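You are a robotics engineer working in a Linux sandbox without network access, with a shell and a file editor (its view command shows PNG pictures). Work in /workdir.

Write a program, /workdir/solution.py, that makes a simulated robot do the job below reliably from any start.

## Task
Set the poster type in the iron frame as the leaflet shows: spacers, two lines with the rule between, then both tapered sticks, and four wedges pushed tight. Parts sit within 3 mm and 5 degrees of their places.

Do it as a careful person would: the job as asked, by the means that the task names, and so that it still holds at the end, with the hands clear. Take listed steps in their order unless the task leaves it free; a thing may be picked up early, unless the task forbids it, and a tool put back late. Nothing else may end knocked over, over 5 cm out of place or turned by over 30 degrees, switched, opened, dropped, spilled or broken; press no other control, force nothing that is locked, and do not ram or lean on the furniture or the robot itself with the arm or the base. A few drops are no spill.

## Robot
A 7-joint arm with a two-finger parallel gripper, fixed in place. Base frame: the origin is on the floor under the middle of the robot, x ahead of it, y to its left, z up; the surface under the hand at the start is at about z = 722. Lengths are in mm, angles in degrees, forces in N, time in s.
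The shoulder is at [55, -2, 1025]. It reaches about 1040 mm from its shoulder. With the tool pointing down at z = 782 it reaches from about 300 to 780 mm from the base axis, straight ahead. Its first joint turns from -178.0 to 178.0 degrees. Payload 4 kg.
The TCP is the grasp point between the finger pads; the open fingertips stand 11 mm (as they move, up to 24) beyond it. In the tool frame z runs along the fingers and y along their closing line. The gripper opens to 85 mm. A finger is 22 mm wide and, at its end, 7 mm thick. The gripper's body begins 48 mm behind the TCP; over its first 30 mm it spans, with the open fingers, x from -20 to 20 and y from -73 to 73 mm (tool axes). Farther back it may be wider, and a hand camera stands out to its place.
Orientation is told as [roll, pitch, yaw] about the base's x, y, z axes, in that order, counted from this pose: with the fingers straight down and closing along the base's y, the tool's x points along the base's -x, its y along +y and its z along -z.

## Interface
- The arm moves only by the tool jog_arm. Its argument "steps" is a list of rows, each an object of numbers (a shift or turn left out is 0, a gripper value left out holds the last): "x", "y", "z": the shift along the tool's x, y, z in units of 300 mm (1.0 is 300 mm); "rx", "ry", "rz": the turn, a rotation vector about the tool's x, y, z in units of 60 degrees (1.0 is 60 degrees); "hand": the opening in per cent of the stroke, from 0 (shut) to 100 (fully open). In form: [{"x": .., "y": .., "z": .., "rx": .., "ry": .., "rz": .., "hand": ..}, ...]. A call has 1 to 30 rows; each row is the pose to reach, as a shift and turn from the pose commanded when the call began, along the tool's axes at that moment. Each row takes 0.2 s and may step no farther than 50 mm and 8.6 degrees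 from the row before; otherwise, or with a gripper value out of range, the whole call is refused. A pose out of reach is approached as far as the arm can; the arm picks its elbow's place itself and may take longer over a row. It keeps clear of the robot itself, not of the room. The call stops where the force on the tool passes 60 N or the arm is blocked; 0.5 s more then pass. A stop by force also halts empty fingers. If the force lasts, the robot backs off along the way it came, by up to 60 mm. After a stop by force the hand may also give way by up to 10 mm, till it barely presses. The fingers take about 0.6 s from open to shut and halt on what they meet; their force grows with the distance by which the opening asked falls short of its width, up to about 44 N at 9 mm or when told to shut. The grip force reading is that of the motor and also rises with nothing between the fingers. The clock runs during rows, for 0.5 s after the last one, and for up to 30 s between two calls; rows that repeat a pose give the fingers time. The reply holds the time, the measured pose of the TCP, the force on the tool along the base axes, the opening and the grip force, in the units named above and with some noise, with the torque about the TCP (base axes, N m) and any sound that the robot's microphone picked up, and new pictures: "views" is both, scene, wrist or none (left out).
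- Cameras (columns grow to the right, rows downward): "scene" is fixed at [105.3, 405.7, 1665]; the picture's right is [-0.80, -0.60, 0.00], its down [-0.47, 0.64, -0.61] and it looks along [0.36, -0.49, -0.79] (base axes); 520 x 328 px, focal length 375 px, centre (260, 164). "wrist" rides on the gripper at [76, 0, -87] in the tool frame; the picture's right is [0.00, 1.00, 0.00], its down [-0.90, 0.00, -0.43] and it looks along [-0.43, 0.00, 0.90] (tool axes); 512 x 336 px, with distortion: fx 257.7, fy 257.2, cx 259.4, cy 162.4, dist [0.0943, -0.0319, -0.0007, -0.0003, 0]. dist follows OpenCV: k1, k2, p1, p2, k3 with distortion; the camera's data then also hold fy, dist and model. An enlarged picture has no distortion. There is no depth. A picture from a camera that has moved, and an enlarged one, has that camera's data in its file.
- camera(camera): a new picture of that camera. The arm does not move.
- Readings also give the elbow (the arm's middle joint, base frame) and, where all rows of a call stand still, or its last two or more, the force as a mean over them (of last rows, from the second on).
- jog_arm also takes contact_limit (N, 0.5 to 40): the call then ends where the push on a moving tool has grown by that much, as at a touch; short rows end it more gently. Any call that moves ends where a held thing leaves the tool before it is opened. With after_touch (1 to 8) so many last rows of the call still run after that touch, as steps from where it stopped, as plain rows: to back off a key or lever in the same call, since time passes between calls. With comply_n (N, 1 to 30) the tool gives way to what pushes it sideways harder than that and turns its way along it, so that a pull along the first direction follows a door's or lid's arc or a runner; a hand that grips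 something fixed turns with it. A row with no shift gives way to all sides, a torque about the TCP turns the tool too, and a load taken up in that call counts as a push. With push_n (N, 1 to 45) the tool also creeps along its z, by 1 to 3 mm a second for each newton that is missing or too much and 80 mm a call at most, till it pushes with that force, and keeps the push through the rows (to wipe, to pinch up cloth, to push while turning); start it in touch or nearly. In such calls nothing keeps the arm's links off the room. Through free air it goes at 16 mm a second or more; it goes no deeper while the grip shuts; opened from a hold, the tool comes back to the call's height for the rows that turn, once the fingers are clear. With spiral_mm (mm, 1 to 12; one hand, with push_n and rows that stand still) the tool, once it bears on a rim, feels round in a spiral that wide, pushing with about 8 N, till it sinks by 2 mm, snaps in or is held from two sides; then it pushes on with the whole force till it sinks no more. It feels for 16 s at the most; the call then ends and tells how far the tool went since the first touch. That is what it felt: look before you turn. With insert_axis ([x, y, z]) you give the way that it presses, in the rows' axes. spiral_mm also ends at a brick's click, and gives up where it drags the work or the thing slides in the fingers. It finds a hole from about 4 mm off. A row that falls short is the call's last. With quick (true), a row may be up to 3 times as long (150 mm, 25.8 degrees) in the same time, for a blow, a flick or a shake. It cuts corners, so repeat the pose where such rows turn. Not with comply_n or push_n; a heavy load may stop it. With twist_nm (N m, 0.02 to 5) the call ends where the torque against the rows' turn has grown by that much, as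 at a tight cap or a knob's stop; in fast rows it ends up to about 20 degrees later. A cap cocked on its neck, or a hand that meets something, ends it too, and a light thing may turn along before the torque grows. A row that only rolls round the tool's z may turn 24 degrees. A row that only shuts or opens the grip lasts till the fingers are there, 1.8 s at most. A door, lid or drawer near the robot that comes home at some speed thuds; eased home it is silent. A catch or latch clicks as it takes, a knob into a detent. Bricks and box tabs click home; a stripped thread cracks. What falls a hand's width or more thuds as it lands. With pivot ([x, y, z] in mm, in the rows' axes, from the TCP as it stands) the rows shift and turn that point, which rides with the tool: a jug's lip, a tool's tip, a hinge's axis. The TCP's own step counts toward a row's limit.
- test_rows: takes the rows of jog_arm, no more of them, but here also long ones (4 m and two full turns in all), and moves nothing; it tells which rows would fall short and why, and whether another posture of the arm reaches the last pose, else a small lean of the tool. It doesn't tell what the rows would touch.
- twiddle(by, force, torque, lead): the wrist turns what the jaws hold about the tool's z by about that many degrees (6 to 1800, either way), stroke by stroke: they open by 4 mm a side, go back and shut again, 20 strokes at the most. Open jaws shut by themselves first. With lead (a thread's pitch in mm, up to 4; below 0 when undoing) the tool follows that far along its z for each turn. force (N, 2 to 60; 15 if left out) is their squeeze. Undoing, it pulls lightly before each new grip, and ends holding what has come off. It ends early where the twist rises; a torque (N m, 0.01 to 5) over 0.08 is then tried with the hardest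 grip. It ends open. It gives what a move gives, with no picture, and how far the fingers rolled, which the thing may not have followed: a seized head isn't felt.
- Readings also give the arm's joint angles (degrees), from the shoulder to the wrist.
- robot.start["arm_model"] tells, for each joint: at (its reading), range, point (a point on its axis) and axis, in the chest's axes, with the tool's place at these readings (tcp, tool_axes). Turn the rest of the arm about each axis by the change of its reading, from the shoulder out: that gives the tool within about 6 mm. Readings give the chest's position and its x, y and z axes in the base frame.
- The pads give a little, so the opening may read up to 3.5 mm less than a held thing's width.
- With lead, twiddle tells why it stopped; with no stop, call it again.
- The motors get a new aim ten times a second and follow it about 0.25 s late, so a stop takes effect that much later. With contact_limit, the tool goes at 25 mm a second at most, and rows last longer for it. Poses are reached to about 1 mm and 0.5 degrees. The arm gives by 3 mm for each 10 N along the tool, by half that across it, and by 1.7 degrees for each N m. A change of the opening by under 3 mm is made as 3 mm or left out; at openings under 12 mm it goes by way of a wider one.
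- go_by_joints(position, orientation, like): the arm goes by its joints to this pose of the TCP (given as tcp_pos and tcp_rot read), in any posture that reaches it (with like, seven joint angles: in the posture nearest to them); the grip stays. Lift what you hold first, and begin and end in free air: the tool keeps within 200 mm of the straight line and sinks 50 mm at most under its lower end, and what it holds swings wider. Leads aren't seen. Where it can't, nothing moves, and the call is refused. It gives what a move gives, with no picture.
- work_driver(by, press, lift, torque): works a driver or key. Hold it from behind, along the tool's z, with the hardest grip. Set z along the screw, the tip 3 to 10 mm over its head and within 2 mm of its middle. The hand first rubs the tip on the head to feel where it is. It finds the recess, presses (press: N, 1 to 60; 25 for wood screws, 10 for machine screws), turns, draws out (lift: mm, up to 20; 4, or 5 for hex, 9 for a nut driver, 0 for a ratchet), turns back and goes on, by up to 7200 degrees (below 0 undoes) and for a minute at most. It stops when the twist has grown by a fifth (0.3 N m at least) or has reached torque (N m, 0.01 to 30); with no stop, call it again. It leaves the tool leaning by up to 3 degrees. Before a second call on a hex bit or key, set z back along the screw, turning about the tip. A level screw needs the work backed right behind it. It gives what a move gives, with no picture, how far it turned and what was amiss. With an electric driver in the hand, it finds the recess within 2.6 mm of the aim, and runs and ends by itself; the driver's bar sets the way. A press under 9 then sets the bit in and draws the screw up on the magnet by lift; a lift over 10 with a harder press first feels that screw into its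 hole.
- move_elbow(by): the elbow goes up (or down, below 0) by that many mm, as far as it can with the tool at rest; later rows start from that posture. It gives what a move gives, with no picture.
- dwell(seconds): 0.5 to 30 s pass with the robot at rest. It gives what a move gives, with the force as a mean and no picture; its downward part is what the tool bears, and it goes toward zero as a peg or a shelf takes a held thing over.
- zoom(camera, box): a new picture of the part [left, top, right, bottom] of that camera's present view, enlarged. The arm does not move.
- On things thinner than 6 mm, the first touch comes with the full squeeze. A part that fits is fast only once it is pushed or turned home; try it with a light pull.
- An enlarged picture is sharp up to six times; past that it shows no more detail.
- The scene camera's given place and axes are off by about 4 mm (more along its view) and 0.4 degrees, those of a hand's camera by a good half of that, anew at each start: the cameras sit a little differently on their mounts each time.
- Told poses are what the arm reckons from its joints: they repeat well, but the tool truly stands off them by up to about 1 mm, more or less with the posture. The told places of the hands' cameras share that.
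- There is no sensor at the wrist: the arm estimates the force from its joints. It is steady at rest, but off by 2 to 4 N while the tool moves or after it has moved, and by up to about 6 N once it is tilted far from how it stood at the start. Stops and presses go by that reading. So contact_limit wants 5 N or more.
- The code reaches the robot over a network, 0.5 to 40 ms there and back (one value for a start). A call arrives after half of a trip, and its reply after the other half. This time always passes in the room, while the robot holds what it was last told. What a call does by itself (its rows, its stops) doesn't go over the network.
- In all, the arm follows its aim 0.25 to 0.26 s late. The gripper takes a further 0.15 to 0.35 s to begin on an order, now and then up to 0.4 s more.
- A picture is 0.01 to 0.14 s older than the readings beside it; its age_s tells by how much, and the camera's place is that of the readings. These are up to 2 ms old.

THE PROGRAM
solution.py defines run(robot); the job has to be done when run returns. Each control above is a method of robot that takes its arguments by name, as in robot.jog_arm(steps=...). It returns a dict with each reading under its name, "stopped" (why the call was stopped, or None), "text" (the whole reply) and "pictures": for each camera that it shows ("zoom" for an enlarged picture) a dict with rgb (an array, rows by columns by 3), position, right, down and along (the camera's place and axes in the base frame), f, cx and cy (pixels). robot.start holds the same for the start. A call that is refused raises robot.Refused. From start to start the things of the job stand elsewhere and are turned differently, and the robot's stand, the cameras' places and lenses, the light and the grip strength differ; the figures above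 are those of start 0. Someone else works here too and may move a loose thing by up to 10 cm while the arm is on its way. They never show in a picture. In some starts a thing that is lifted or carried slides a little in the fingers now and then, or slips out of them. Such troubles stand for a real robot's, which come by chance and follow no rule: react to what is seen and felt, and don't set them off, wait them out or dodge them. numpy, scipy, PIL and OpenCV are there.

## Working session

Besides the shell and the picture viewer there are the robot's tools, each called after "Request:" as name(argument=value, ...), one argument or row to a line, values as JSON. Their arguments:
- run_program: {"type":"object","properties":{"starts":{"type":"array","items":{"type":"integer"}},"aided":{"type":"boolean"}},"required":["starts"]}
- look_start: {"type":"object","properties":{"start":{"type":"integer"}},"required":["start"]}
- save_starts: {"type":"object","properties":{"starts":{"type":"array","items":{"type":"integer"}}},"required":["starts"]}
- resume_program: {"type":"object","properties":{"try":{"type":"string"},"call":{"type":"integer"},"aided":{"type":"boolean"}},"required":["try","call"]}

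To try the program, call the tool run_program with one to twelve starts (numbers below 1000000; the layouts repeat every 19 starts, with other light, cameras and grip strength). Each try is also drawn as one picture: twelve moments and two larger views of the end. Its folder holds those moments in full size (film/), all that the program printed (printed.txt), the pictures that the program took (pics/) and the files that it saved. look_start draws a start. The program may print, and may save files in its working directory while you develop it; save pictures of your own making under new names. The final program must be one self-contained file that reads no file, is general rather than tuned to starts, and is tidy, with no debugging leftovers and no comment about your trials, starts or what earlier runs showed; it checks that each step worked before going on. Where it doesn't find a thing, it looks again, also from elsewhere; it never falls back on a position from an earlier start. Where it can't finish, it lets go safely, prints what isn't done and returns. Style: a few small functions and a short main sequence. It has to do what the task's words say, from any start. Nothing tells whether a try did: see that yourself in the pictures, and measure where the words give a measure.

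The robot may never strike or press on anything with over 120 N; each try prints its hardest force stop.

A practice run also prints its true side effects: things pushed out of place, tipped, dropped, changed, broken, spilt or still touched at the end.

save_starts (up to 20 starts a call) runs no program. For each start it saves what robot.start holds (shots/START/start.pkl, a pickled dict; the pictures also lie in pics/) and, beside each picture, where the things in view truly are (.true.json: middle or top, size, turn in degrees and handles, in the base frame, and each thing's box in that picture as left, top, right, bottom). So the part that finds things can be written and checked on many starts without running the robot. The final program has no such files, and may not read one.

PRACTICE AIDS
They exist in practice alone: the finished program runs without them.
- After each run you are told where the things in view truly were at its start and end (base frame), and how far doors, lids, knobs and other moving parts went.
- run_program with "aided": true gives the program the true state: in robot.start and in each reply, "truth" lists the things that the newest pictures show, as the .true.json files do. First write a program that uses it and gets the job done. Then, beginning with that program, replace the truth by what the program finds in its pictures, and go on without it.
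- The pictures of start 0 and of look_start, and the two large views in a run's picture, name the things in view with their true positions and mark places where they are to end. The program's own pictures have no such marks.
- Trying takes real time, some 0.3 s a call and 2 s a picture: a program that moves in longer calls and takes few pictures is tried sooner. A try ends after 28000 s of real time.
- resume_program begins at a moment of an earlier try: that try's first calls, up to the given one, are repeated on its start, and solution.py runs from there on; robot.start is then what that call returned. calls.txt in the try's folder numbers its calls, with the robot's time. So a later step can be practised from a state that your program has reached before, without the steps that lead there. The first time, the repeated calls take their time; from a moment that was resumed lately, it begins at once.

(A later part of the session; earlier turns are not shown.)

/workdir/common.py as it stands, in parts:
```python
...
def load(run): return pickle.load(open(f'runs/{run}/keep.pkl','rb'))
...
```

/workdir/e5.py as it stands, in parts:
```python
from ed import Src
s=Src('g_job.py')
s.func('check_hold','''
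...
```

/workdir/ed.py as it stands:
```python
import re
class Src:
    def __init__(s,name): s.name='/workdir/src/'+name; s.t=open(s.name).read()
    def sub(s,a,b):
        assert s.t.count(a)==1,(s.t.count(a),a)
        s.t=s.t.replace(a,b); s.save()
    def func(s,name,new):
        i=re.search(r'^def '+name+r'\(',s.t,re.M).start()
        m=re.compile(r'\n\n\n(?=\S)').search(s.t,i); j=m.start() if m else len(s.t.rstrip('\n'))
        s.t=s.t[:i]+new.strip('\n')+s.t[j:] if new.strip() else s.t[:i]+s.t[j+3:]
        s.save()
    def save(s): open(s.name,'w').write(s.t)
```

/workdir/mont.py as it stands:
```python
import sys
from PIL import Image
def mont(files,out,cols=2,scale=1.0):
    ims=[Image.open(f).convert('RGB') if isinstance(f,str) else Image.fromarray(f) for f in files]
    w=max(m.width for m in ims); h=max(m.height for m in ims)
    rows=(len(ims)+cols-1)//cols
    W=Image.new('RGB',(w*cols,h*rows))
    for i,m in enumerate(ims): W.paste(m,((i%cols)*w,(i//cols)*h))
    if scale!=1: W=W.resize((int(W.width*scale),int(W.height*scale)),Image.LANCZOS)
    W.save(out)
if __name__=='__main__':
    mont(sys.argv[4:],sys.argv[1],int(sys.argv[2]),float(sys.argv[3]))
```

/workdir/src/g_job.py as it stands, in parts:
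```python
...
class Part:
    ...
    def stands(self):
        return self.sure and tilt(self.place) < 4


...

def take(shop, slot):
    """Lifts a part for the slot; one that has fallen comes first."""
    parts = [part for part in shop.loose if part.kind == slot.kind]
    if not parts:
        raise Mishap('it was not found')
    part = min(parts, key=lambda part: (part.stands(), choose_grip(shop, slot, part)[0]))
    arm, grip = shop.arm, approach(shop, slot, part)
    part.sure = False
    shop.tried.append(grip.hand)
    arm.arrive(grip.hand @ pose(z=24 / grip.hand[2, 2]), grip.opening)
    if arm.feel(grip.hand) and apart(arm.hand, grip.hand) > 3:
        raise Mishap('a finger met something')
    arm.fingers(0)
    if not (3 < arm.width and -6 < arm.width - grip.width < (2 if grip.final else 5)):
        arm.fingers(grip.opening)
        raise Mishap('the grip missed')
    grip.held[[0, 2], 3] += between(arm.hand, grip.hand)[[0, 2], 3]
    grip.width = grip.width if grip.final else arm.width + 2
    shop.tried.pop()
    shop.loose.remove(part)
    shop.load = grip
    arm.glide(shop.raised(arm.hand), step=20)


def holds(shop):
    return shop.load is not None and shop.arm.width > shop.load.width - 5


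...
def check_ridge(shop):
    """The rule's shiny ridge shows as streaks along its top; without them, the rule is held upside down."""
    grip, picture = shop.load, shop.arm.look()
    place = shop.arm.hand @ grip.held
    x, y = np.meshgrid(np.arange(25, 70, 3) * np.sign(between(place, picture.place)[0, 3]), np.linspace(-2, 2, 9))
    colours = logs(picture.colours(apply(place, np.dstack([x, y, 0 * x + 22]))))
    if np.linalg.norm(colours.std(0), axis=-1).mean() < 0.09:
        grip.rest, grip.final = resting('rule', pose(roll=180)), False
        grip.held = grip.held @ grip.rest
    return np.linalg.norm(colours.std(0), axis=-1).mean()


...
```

```bash
cd /workdir && export OMP_NUM_THREADS=1; cat > e6.py <<'E'
from ed import Src
s=Src('g_job.py')
s.sub('''        take(shop, slot)
        if slot.kind == 'rule' and shop.load.final and holds(shop):
''','''        fallen = any(part.kind == slot.kind and not part.stands() for part in shop.loose)
        take(shop, slot)
        if slot.kind == 'rule' and fallen and shop.load.final and holds(shop):
''')
s.sub("axis=-1).mean() < 0.09","axis=-1).mean() < 0.08")
E
python e6.py; ./build.sh; awk '/^> lock_up/{f=1} f{print}' runs/020_start128/log.txt | grep -v "miss long\| pic \|inspect\|> bites\|tighten" | sed -E 's/ j3 .* e [0-9]+//; s/t=[0-9]+ //' | awk '/jog_[12] |jog_3/{ if ($0 ~ /\[ *-?[0-9.]+ +-?[0-9.]+ +3[0-9]\./) print; next} !/jog_|move/{print}' | cut -c1-120 | head -75
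```

```text
> lock_up 
    < bites [-2.1 -0.8 -0.6]
    > pinch
      #537 jog_2  [ 96.3  47.   32.2 179.8  -0.2  -0.5] F [-0.1, 0.4, -0.2] w 76.0 0.1 
      #538 jog_1  [ 96.1  46.8  32.3 179.8  -0.2  -0.4] F [0.32, 0.41, 0.01] w 60.9 8.5 
      #539 jog_1  [ 96.1  47.   32.6 179.4  -0.2  -0.2] F [0.57, 0.76, 2.0] w 59.7 12.7 
      #540 jog_3  [ 96.3  47.1  32.2 179.9  -0.2  -0.2] F [0.27, 0.91, 0.71] w 68.9 0.1 
    < bites [-2.3  0.6 -0.8]
    > pinch
      #549 jog_2  [-69.6 -75.   32.6 -90.2  -0.1   0.1] F [1.2, 0.0, 0.6] w 76.0 0.0 
      #550 jog_1  [-69.6 -74.9  33.  -90.1   0.2  -0.3] F [0.69, 0.19, 1.37] w 60.4 8.9 
      #551 jog_1  [-70.  -74.4  33.2 -89.8   0.2  -0.3] F [0.72, 0.12, 2.77] w 59.2 11.9 
      #552 jog_3  [-70.1 -74.5  32.3 -90.3   0.2  -0.3] F [1.08, 0.43, 1.08] w 68.3 0.1 
    < bites [ 0.9  0.  -1. ]
    > pinch
      #561 jog_2  [  96.3   47.7   32.8 -179.6    0.1    0. ] F [1.1, 0.7, -0.3] w 75.1 0.0 
      #562 jog_1  [  96.2   47.5   33.  -179.6    0.1    0.1] F [0.77, 0.44, -0.29] w 60.9 8.6 
      #563 jog_1  [ 96.1  47.6  33.3 179.7  -0.    0.2] F [0.28, 0.24, 1.84] w 59.7 12.0 
      #564 jog_3  [  96.5   48.    32.4 -179.8    0.     0.2] F [0.33, 0.45, -0.11] w 68.9 0.0 
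    < bites [ 0.1  1.6 -1.6]
    > pinch
      #574 jog_1  [-70.2 -74.3  32.8 -89.7   0.2   0. ] F [1.43, 0.47, 0.1] w 60.0 6.5 
      #575 jog_3  [-69.9 -74.6  32.7 -89.9   0.1   0. ] F [1.46, 0.57, -0.32] w 68.3 0.0 
    < bites [ 1.4  0.7 -1.1]
    > drive  15
      #583 jog_2  [ 91.8 -36.5  35.8 175.9  -0.2   0.1] F [1.6, 1.1, 1.1] w 52.4 0.0 
      #584 jog_3  [ 91.9 -36.4  35.8 175.9  -0.2   0.1] F [1.5, 1.08, 1.21] w 42.0 22.5 
      #585 jog_2  [ 91.8 -34.3  36.1 175.9  -0.2   0.2] F [-1.1, -2.0, 2.8] w 42.0 23.0 
      #586 jog_2  [ 91.8 -34.1  36.2 175.9  -0.2   0.3] F [-1.2, -2.6, 1.8] w 42.0 22.9 
      #587 jog_2  [ 91.8 -33.8  36.2 175.8  -0.2   0.4] F [-2.9, -4.4, 2.5] w 42.0 23.0 
      #588 jog_3  [ 91.8 -33.8  36.2 175.9  -0.1   0.4] F [0.19, -0.46, 0.15] w 52.0 0.2 
    < bites [ 0.2  1.6 -1.7]
    > pinch
      #597 jog_2  [-70.  -74.4  32.3 -90.3   0.1   0. ] F [1.0, 0.2, 0.8] w 76.0 0.0 
      #598 jog_1  [-70.  -74.3  32.4 -90.    0.    0. ] F [1.16, 0.08, 0.83] w 60.0 6.9 
      #599 jog_3  [-70.  -74.3  32.4 -90.    0.    0. ] F [1.1, 0.09, 0.78] w 68.3 0.0 
    < bites [0.9 0.5 1.2]
    > pinch
      #607 jog_2  [ 95.3  47.7  31.9 180.    0.2   0.1] F [-0.2, -1.5, 1.1] w 75.1 0.1 
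      #608 jog_1  [ 96.5  47.6  32.2 180.    0.2   0.1] F [0.57, -1.06, 0.3] w 60.4 8.6 
      #609 jog_1  [ 96.5  47.5  32.4 180.    0.1  -0.3] F [0.18, 0.06, 0.33] w 59.7 12.9 
      #610 jog_3  [  96.1   47.7   31.3 -179.8    0.1   -0.2] F [0.18, -0.04, 0.3] w 68.9 0.1 
    < bites [-0.   1.4 -1.4]
    > pinch
      #619 jog_2  [-69.  -73.9  32.1 -89.8  -0.1   0.2] F [0.1, 0.3, -0.6] w 75.1 0.1 
      #620 jog_1  [-70.  -73.8  32.5 -89.6   0.    0.1] F [-0.58, 1.7, -0.65] w 60.0 6.1 
      #621 jog_3  [-68.8 -74.1  32.1 -90.1   0.    0.1] F [-0.36, 0.61, -0.49] w 68.3 0.0 
    < bites [1.2 1.  1.2]
    < bites [ 0.5  1.5 -1.8]
    > drive  16
      #631 jog_2  [ 14.2 -68.8  35.4 -86.   -0.3   0. ] F [0.8, -0.2, 2.0] w 52.4 0.0 
      #632 jog_3  [ 14.6 -69.   35.5 -85.9   0.1  -0.1] F [0.14, -0.32, 0.48] w 42.0 22.5 
      #633 jog_2  [ 11.7 -69.1  35.6 -85.9   0.   -0.1] F [2.1, -1.3, 0.8] w 42.0 23.1 
      #634 jog_3  [ 11.7 -69.1  35.6 -85.9   0.   -0.1] F [1.91, -1.03, 0.79] w 52.0 0.0 
    < bites [1.4 0.6 0.8]
    < bites [0.2 1.6 1.6]
```

View /workdir/runs/020_start128/film.png

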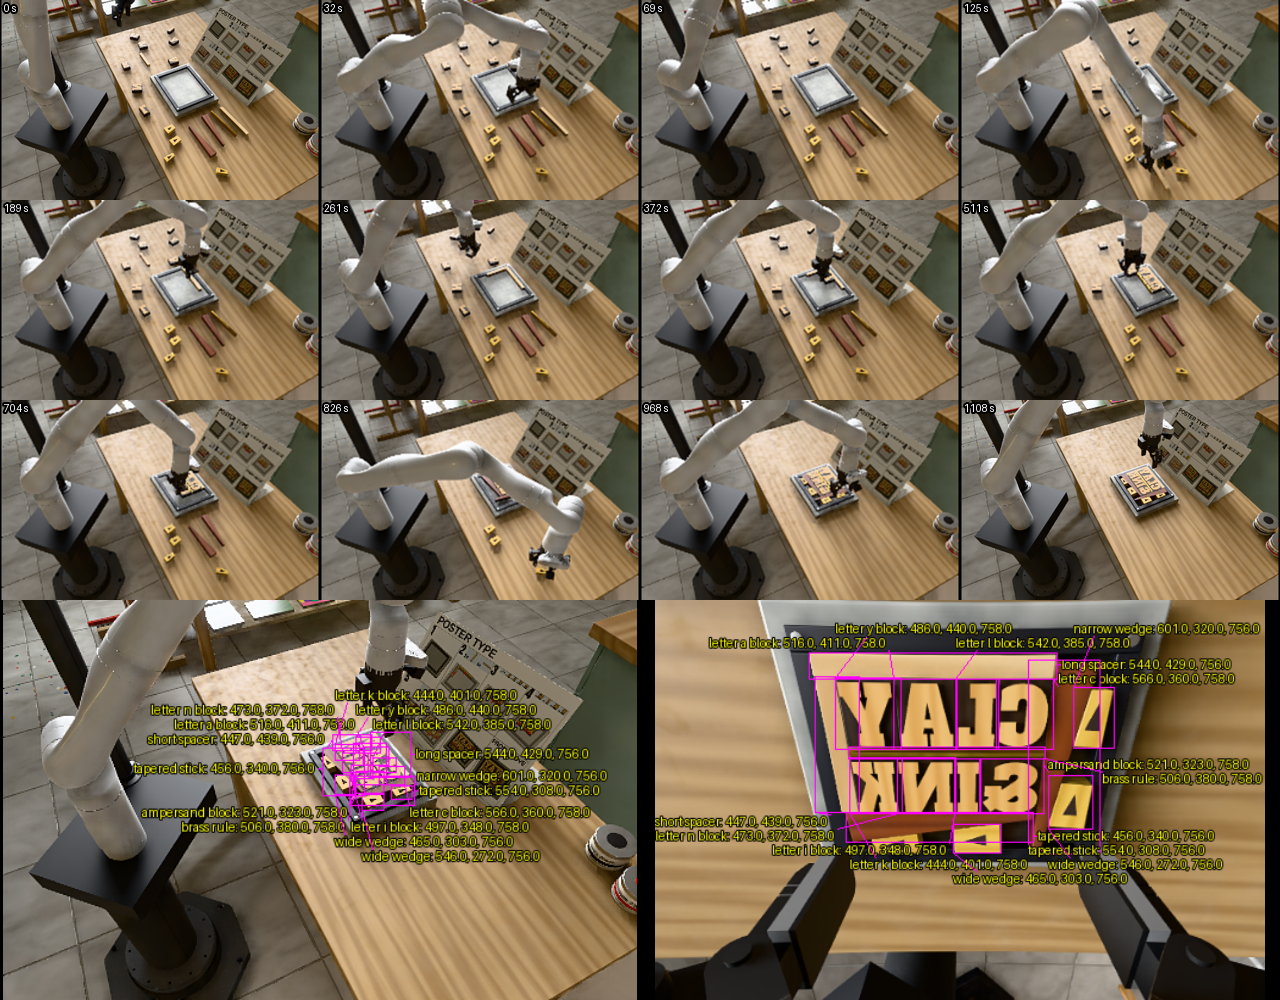

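```bash
cd /workdir && ls start0/pics shots/0 shots/0/pics runs/020_start128/film 2>/dev/null | head -50; ls runs | head -20; cat t_leaf.py | head -30
```

```text
runs/020_start128/film:
00_0s.png
01_32s.png
02_69s.png
03_125s.png
04_189s.png
05_261s.png
06_372s.png
07_511s.png
08_704s.png
09_826s.png
10_968s.png
11_1108s.png

shots/0:
pics
start.pkl

shots/0/pics:
000_scene.json
000_scene.png
000_scene.true.json
000_wrist.json
000_wrist.png
000_wrist.true.json

start0/pics:
000_scene.json
000_scene.png
000_wrist.json
000_wrist.png
002_start1
003_start0
004_start0
005_start0
006_start0
007_start0
009_start0
009_start10
009_start11
009_start15
009_start2
009_start20
009_start22
009_start27
009_start33
009_start5
009_start6
009_start7
010_start0
011_start5
import numpy as np,pickle,cv2,json
from geo import *
from mont import mont
from t_frame import find_frame
ims=[];F={}
for s in range(19):
    a=pickle.load(open(f'shots/{s}/start.pkl','rb'))['pictures']['scene'];b=pickle.load(open(f'shots/{s+19}/start.pkl','rb'))['pictures']['scene']
    fa,_=find_frame(a); fb,_=find_frame(b); F[s]=((fa[1]+fb[1])/2,(fa[2]+fb[2])/2,fa[3]-90)
    c,f=(a,fa) if a['along'][2]<b['along'][2] else (b,fb)
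    o=ortho(c,f[1],f[2],722,1300,900,3.4,f[3]-90)
    cv2.drawMarker(o,(o.shape[1]//2,o.shape[0]//2),(255,0,0)); cv2.putText(o,str(s),(5,20),0,.7,(255,255,0),2)
    ims.append(o)
    t=json.load(open(f'shots/{s}/pics/000_scene.true.json'))['things']
    ph=np.radians(F[s][2]); 
    print(s,F[s],' '.join('%s(%d,%d,%d)'%(q['name'].replace('letter ','')[:2],(q['centre'][0]-F[s][0])*np.sin(ph)-(q['centre'][1]-F[s][1])*np.cos(ph),(q['centre'][0]-F[s][0])*np.cos(ph)+(q['centre'][1]-F[s][1])*np.sin(ph),(q['yaw']-F[s][2]+180)%360-180) for q in t))
pickle.dump(F,open('F.pkl','wb'))
mont(ims,'v/a.png',4)
```

```bash
cd /workdir && cat t_leafview.py | cut -c1-200; cat t_stick.py | cut -c1-200 | head -30; ls -la v | head -40; ls runs/002_start1 runs/003_start0 runs/002_start1/pics | head -60
```

```text
from common import *
d=load('013_start41')
for i,p in enumerate(d['pics'][:20]): print(i,p['stack'],p['n'])
ims=[d['pics'][i]['data']['rgb'] for i in (1,6,7)]
mont(ims,'v/a.png',2,1.3)
from common import *
def end_profile(p,place):
    sh=SHAPES['stick']
    xs=np.arange(-5,5.01,.25)
    pts=np.array([[[-80.5+x,y,19] for y in np.linspace(-11,11,12)] for x in xs])
    r=0.6
    a=p.colours(apply(place,pts+[r,0,0]))-p.colours(apply(place,pts-[r,0,0]))
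    s=(a[...,0]).mean(1)
    w=np.maximum(s-0.6*s.max(),0)
    return (w*xs).sum()/w.sum(), s.max(), s
for run in ['014_start52','015_start52','013_start41','013_start52','012_start5']:
  d=load(run)
  for i,q in enumerate(d['pics']):
    if 'inspect' not in q['stack'] or 16 not in (q['placed'] or {}): continue
    p=pic_of(d,i); row=[]
    for j in (11,12):
        home=d['frame']@SLOTS[j].home
        if p.worth(apply(home,[[-80,0,19]]))[0]<0.3: continue
        t=[between(home,tpose(t))[0,3] for t in q['truth'] or [] if kind(t['name'])=='stick' and np.linalg.norm((tpose(t)-home)[:2,3])<10]
        e,m,s=end_profile(p,home)
        f=between(home,fit(p,SHAPES['stick'],home,(3,3,0,3))[1])[0,3]
        row.append(f'{j}: truth {t[0] if t else np.nan:5.1f} end {e:5.1f} ({m:3.0f}) fit {f:5.1f} |')
    print(run,i,'z%.0f yaw%.0f'%tuple(numbers(between(d['frame'],q['hand']))[2:4]),*row)
total 3280
drwxr-xr-x  2 agent agent    4096 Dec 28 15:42 .
drwxr-xr-x 12 agent agent    4096 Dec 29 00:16 ..
-rw-r--r--  1 agent agent  233660 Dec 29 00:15 a.png
-rw-r--r--  1 agent agent  769268 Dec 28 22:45 b.png
-rw-r--r--  1 agent agent 1278295 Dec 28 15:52 m0.png
-rw-r--r--  1 agent agent 1056911 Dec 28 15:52 m27.png
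runs/002_start1:
pics

runs/002_start1/pics:
000_scene.json
000_scene.png
000_wrist.json
000_wrist.png

runs/003_start0:
calls.txt
film
film.png
pics
printed.txt
solution.py
```

```bash
cd /workdir && ls runs/003_start0/pics runs/004_start0/pics | grep png | tr '\n' ' '; cat runs/003_start0/solution.py | tail -40 | cut -c1-180
```

```text
000_scene.png 000_wrist.png 001_zoom.png 002_zoom.png 003_zoom.png 004_zoom.png 005_zoom.png 006_zoom.png 000_scene.png 000_wrist.png 001_scene.png 001_wrist.png 002_zoom.png 003_zoom.png 004_zoom.png 005_zoom.png 006_zoom.png 007_zoom.png 008_scene.png 008_wrist.png 009_scene.png 009_wrist.png 010_scene.png 010_wrist.png import numpy as np
def run(robot):
    r=robot.zoom(camera='scene',box=[110,20,270,160])
    print(r['text'])
    print({k:v for k,v in r['pictures']['zoom'].items() if k!='rgb'}, r['pictures']['zoom']['rgb'].shape)
    robot.zoom(camera='scene',box=[120,40,200,110])
    robot.zoom(camera='scene',box=[180,25,260,95])
    robot.zoom(camera='scene',box=[135,90,215,160])
    robot.zoom(camera='scene',box=[190,70,270,140])
    robot.zoom(camera='scene',box=[210,120,330,220])
```

```bash
cd /workdir && python -c "
import cv2,numpy as np
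ims=[cv2.imread(f'runs/004_start0/pics/00{i}_zoom.png') for i in range(2,8)]
print([i.shape for i in ims])
ims=[cv2.resize(i,(500,400)) for i in ims]
cv2.imwrite('v/a.png',np.vstack([np.hstack(ims[:3]),np.hstack(ims[3:])]))"; tail -25 runs/004_start0/solution.py | cut -c1-200
```

```text
[(333, 512, 3), (333, 512, 3), (333, 512, 3), (333, 512, 3), (333, 512, 3), (333, 512, 3)]
        p=np.array(p,float)
        while True:
            rows=s.rows(p,R,step,turn,hand)
            if len(rows)+hold<=30: break
            r=rows[24]
            s.r=s.robot.jog_arm(steps=rows[:25])
            s.p=s.p+s.R@np.array([r['x'],r['y'],r['z']])*300
            s.R=s.R@Rot.from_rotvec(np.array([r['rx'],r['ry'],r['rz']])*60,degrees=True).as_matrix()
        s.r=s.robot.jog_arm(steps=rows+[rows[-1]]*hold,**kw)
        if s.r['stopped']: s.sync()
        else: s.p=p; s.R=R
        return s.r
def brief(r):
    return f"t={r['clock']} p={r['tcp_pos']} rot={r['tcp_rot']} F={r['wrist_force']} T={r['wrist_torque']} w={r['width']} g={r['grasp_force']} stop={r['stopped']}"
def run(robot):
    A=Arm(robot); keep=[]
    def shot(r):
        keep.append(r); print(brief(r))
    r=A.move([580,-175,900],rot(0,-40),views='both'); shot(r); print(r['text'])
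    for box in ([96,0,256,105],[256,0,416,105],[96,84,256,189],[256,84,416,189],[96,168,256,273],[256,168,416,273]):
        keep.append(robot.zoom(camera='wrist',box=box))
    r=A.move([540,-160,880],rot(0,0),views='both'); shot(r)
    r=A.move([480,-160,900],rot(0,25.5),views='both'); shot(r)
    r=A.move([480,-160,900],rot(0,25.5),hand=0,hold=4,views='both'); shot(r)
    pickle.dump(keep,open('keep.pkl','wb'))
```

View /workdir/v/a.png

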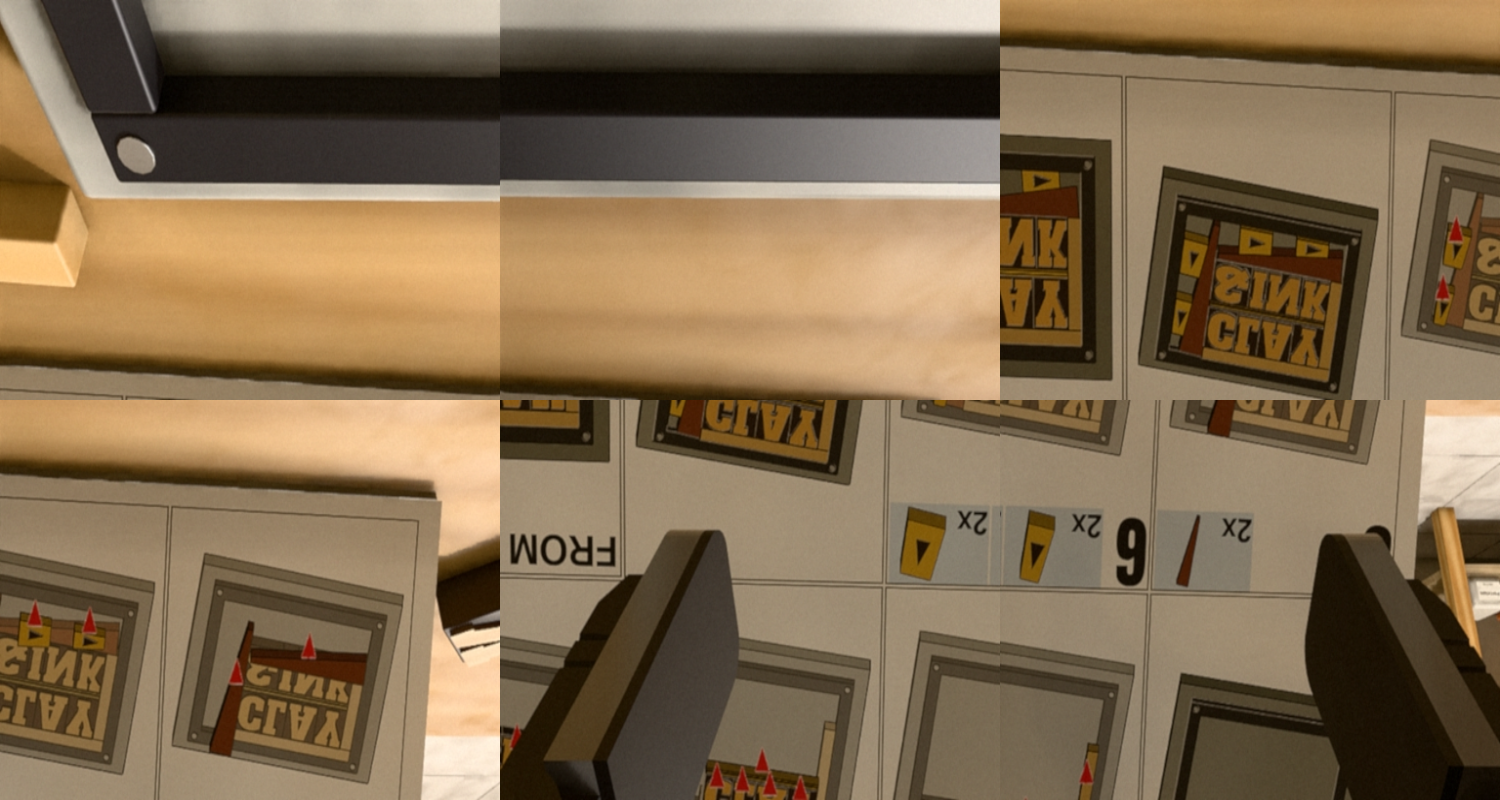

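```bash
cd /workdir && for r in 005 006 007; do echo $r $(ls runs/${r}_start0/pics | grep png | tr '\n' ' ' | cut -c1-400); done; awk '/^def run/{f=1} f' runs/005_start0/solution.py | cut -c1-200 | head -20; python -c "
import cv2,numpy as np,glob
ims=[cv2.imread(f) for f in sorted(glob.glob('runs/005_start0/pics/*zoom.png'))[:9]]
print([i.shape for i in ims])
ims=[cv2.resize(i,(500,330))[::-1,::-1] for i in ims]
while len(ims)%3: ims.append(0*ims[0])
cv2.imwrite('v/a.png',np.vstack([np.hstack(ims[i:i+3]) for i in range(0,len(ims),3)]))"
```

```text
005 000_scene.png 000_wrist.png 001_scene.png 001_wrist.png 002_zoom.png 003_zoom.png 004_zoom.png 005_zoom.png
006 000_scene.png 000_wrist.png 001_scene.png 001_wrist.png 002_zoom.png 003_zoom.png 004_zoom.png 005_scene.png 005_wrist.png 006_zoom.png 007_zoom.png 008_zoom.png 009_zoom.png 010_zoom.png 011_zoom.png 012_scene.png 012_wrist.png 013_zoom.png 014_zoom.png 015_zoom.png 016_zoom.png 017_zoom.png 018_zoom.png 019_scene.png 019_wrist.png 020_zoom.png 021_zoom.png 022_zoom.png 023_zoom.png 024_zoom.png
007 000_scene.png 000_wrist.png 037_scene.png 037_wrist.png 039_scene.png 039_wrist.png 040_zoom.png 041_scene.png 041_wrist.png 042_zoom.png 043_scene.png 043_wrist.png 044_zoom.png
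def run(robot):
    A=Arm(robot); keep=[]
    def shot(r):
        keep.append(r); print(brief(r))
    r=A.move([630,-290,850],rot(0,-30),views='both'); shot(r); 
    for box in ([170,70,342,183],[170,120,342,233],[200,100,300,166],[200,140,300,206]):
        keep.append(robot.zoom(camera='wrist',box=box))
    pickle.dump(keep,open('keep.pkl','wb'))
[(333, 512, 3), (333, 512, 3), (333, 512, 3), (333, 512, 3)]
```

View /workdir/v/a.png

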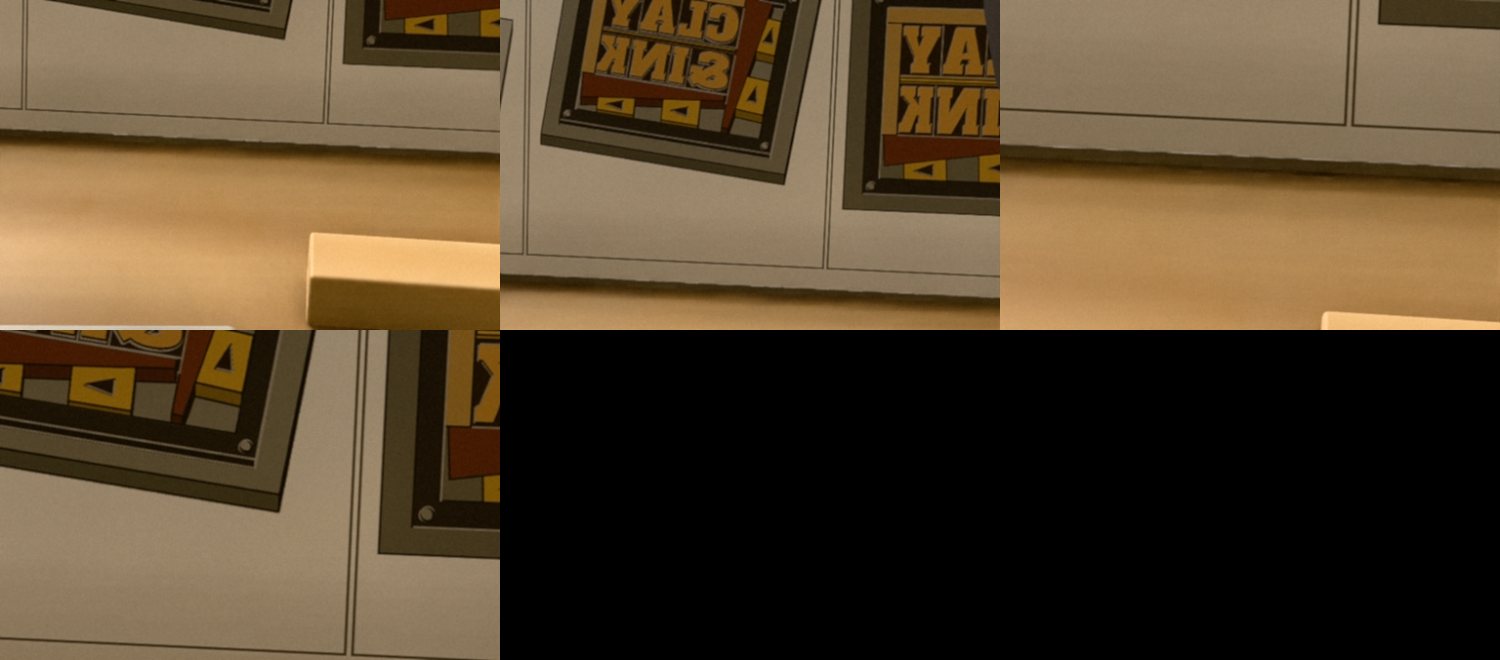

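```bash
cd /workdir && python -c "
import cv2,numpy as np,glob
fs=sorted(glob.glob('runs/006_start0/pics/*zoom.png'))[:9]
ims=[cv2.resize(cv2.imread(f),(400,260))[::-1,::-1].copy() for f in fs]
for i,f in zip(ims,fs): cv2.putText(i,f[-12:-9],(2,14),0,.5,(0,255,255),1)
cv2.imwrite('v/a.png',np.vstack([np.hstack(ims[i:i+3]) for i in range(0,len(ims),3)]))"
```

```text
(no output)
```

View /workdir/v/a.png

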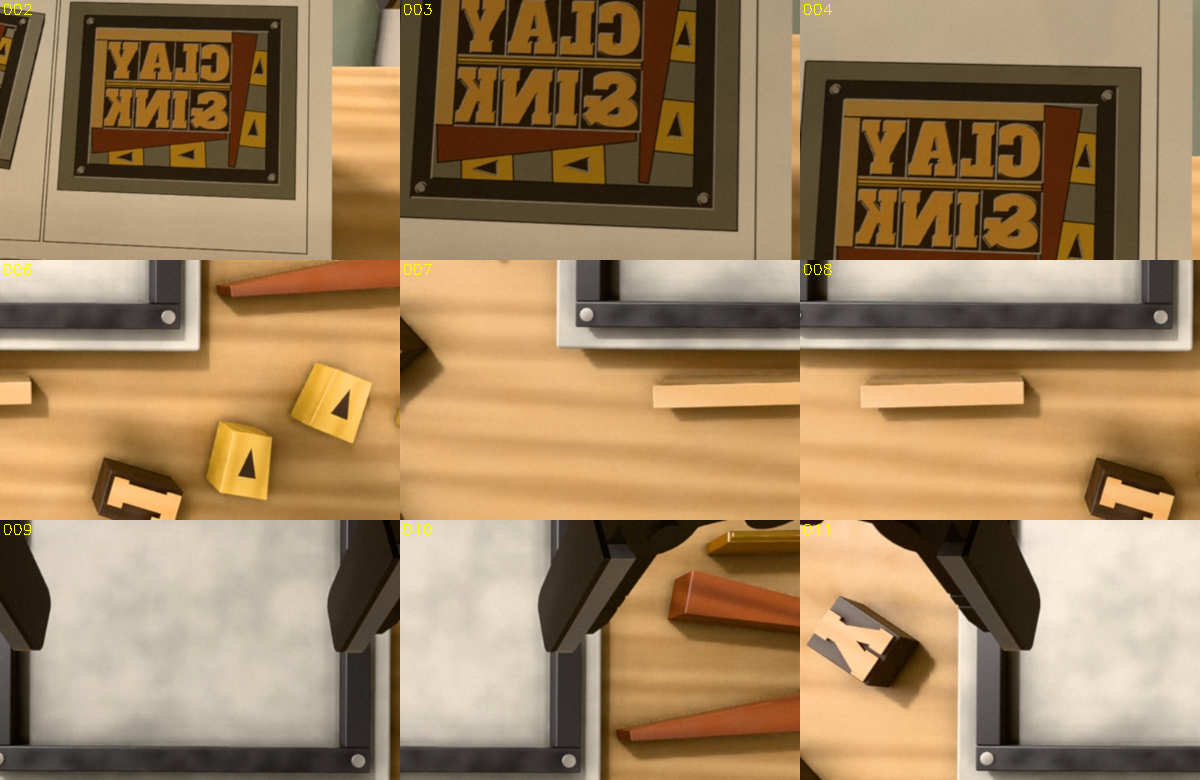

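```bash
cd /workdir && ls && wc -l src/*.py sol.py solution.py && cat build.sh && cat src/a_head.py src/f_plan.py
```

```text
F.pkl
base.py
body1.py
body_drop.py
body_drop2.py
build.sh
c1.out
cal.pkl
chain.out
common.py
dev.sh
dropres.pkl
droptruth.pkl
e1.py
e2.py
e3.py
e4.py
e5.py
e6.py
ed.py
exp1.py
geo.py
glyph_mean.pkl
glyph_views.pkl
lk.sh
mont.py
pics
resume.py
runs
shots
slides.pkl
sol.py
solution.py
src
src_v1
src_v2
src_v3
src_v4
start0
t_c13.py
t_c2.py
t_cal.py
t_cal2.py
t_chain.py
t_col.py
t_dbg.py
t_drop.py
t_dropset.py
t_ev.py
t_frame.py
t_g.py
t_g2.py
t_glyph.py
t_hold.py
t_hover.py
t_insp.py
t_leaf.py
t_leafview.py
t_line.py
t_match.py
t_o.py
t_ov.py
t_plan.py
t_r2.py
t_r3.py
t_reach.py
t_rec.py
t_rule.py
t_s2.py
t_sl.py
t_sl2.py
t_slide.py
t_snap.py
t_stick.py
t_surv.py
t_tr.py
t_tr2.py
t_tr3.py
t_truth.py
t_v.py
t_w.py
t_x1.py
t_x2.py
t_x3.py
t_x4.py
v
x4.out
x_search.py
    18 src/a_head.py
    89 src/b_geometry.py
    81 src/c_shapes.py
   131 src/d_vision.py
   156 src/d_z_search.py
   126 src/e_arm.py
    59 src/f_plan.py
   746 src/g_job.py
    64 src/z_debug.py
  1406 sol.py
  1470 solution.py
  4346 total
#!/bin/bash
cat src/[a-y]_*.py > sol.py
cat sol.py src/z_debug.py > solution.py
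python -c "import solution"
"""Sets the poster type in the iron frame and locks it with the sticks and wedges.

Lengths are in mm and angles in degrees. A pose is a 4 x 4 matrix in the base frame. A part's pose is that of the
middle of its foot. The hand's pose has z up along the fingers and y along their closing line; its camera sits at -x.
"""
import itertools
from collections import Counter
from contextlib import suppress
from copy import copy
from dataclasses import dataclass
from functools import cache

import cv2
import numpy as np
from scipy.optimize import least_squares
from scipy.spatial import ConvexHull
from scipy.spatial.transform import Rotation


# ---------------------------------------------------------------- the leaflet's layout

# In the frame's axes: from the middle of its floor, x to the right and y away from the robot.
SLANT = np.degrees(np.arctan2(11.5, 161))


@dataclass
class Slot:
    kind: str
    home: np.ndarray    # where the part ends
    entry: np.ndarray   # where it is let down, with room for the fingers
    grip: np.ndarray    # the middle of the fingertips, in the part's axes
    touch: np.ndarray   # the way to its neighbour, felt while it is held
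    push: np.ndarray    # the way it is pushed home
    tips: float         # the height of the fingertips in that push


def spot(right, down, yaw=0):
    """A pose measured from the frame's far left corner."""
    return pose(right - 105, 83 - down, 0, yaw)


def line_slots(letters, down):
    slots, right = [], 15
    for kind in letters:
        width = np.ptp(SHAPES[kind].outline[:, 0])
        home = spot(right + width / 2, down)
        slots.append(Slot(kind, home, shifted(home, (6, -16)), pose(max(0, 15 - width / 2), 0, 7), LEFT, AWAY, 13.5))
        right += width
    return slots


def bar_slot(kind, home, touch, push):
    return Slot(kind, home, shifted(home, -6 * touch - 17 * push), pose(z=6), touch, push, 2)


def stick_slot(corner, side):
    """corner: where the wide end meets the type, with x along the type; side: 1 if the frame is toward +y, else -1."""
    home = corner @ pose(yaw=-side * SLANT) @ pose(80.5, side * 15)
    entry = corner @ pose(0.3, side * 40, 0, side * SLANT) @ pose(80.5, -side * 15)
    return Slot('stick', home, entry, pose(-8, 0, 13), None, -side * corner[:3, 1], 13.5)


def wedge_slot(kind, corner, side, along):
    half = np.ptp(SHAPES[kind].outline[:, 1]) / 2 - 1.5
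    home = corner @ pose(along, side * (43 - half), 0, 180 + side * -SLANT)
    entry = shifted(home, 11 * corner[:3, 0] + 2 * side * corner[:3, 1])
    return Slot(kind, home, entry, pose(0, -side * (15.5 - half), 13, 90), -side * corner[:3, 1], -corner[:3, 0], 13.5)


SIDE, FOOT = (spot(167, 2, -90), 1), (spot(2, 123, 0), -1)
SLOTS = [bar_slot('long spacer', spot(83.5, 7.5), LEFT, AWAY), bar_slot('short spacer', spot(7.5, 69, 90), AWAY, LEFT),
         *line_slots('YALC', 40), bar_slot('rule', spot(91, 69), LEFT, AWAY), *line_slots('KNI&', 98),
         stick_slot(*SIDE), stick_slot(*FOOT),
         wedge_slot('narrow wedge', *SIDE, 42.5), wedge_slot('narrow wedge', *FOOT, 42.5),
         wedge_slot('wide wedge', *SIDE, 116), wedge_slot('wide wedge', *FOOT, 116)]
LOCKS = [(*SIDE, 11, 13, 15), (*FOOT, 12, 14, 16)]  # corner, side and the slots of its stick, narrow and wide wedge
```

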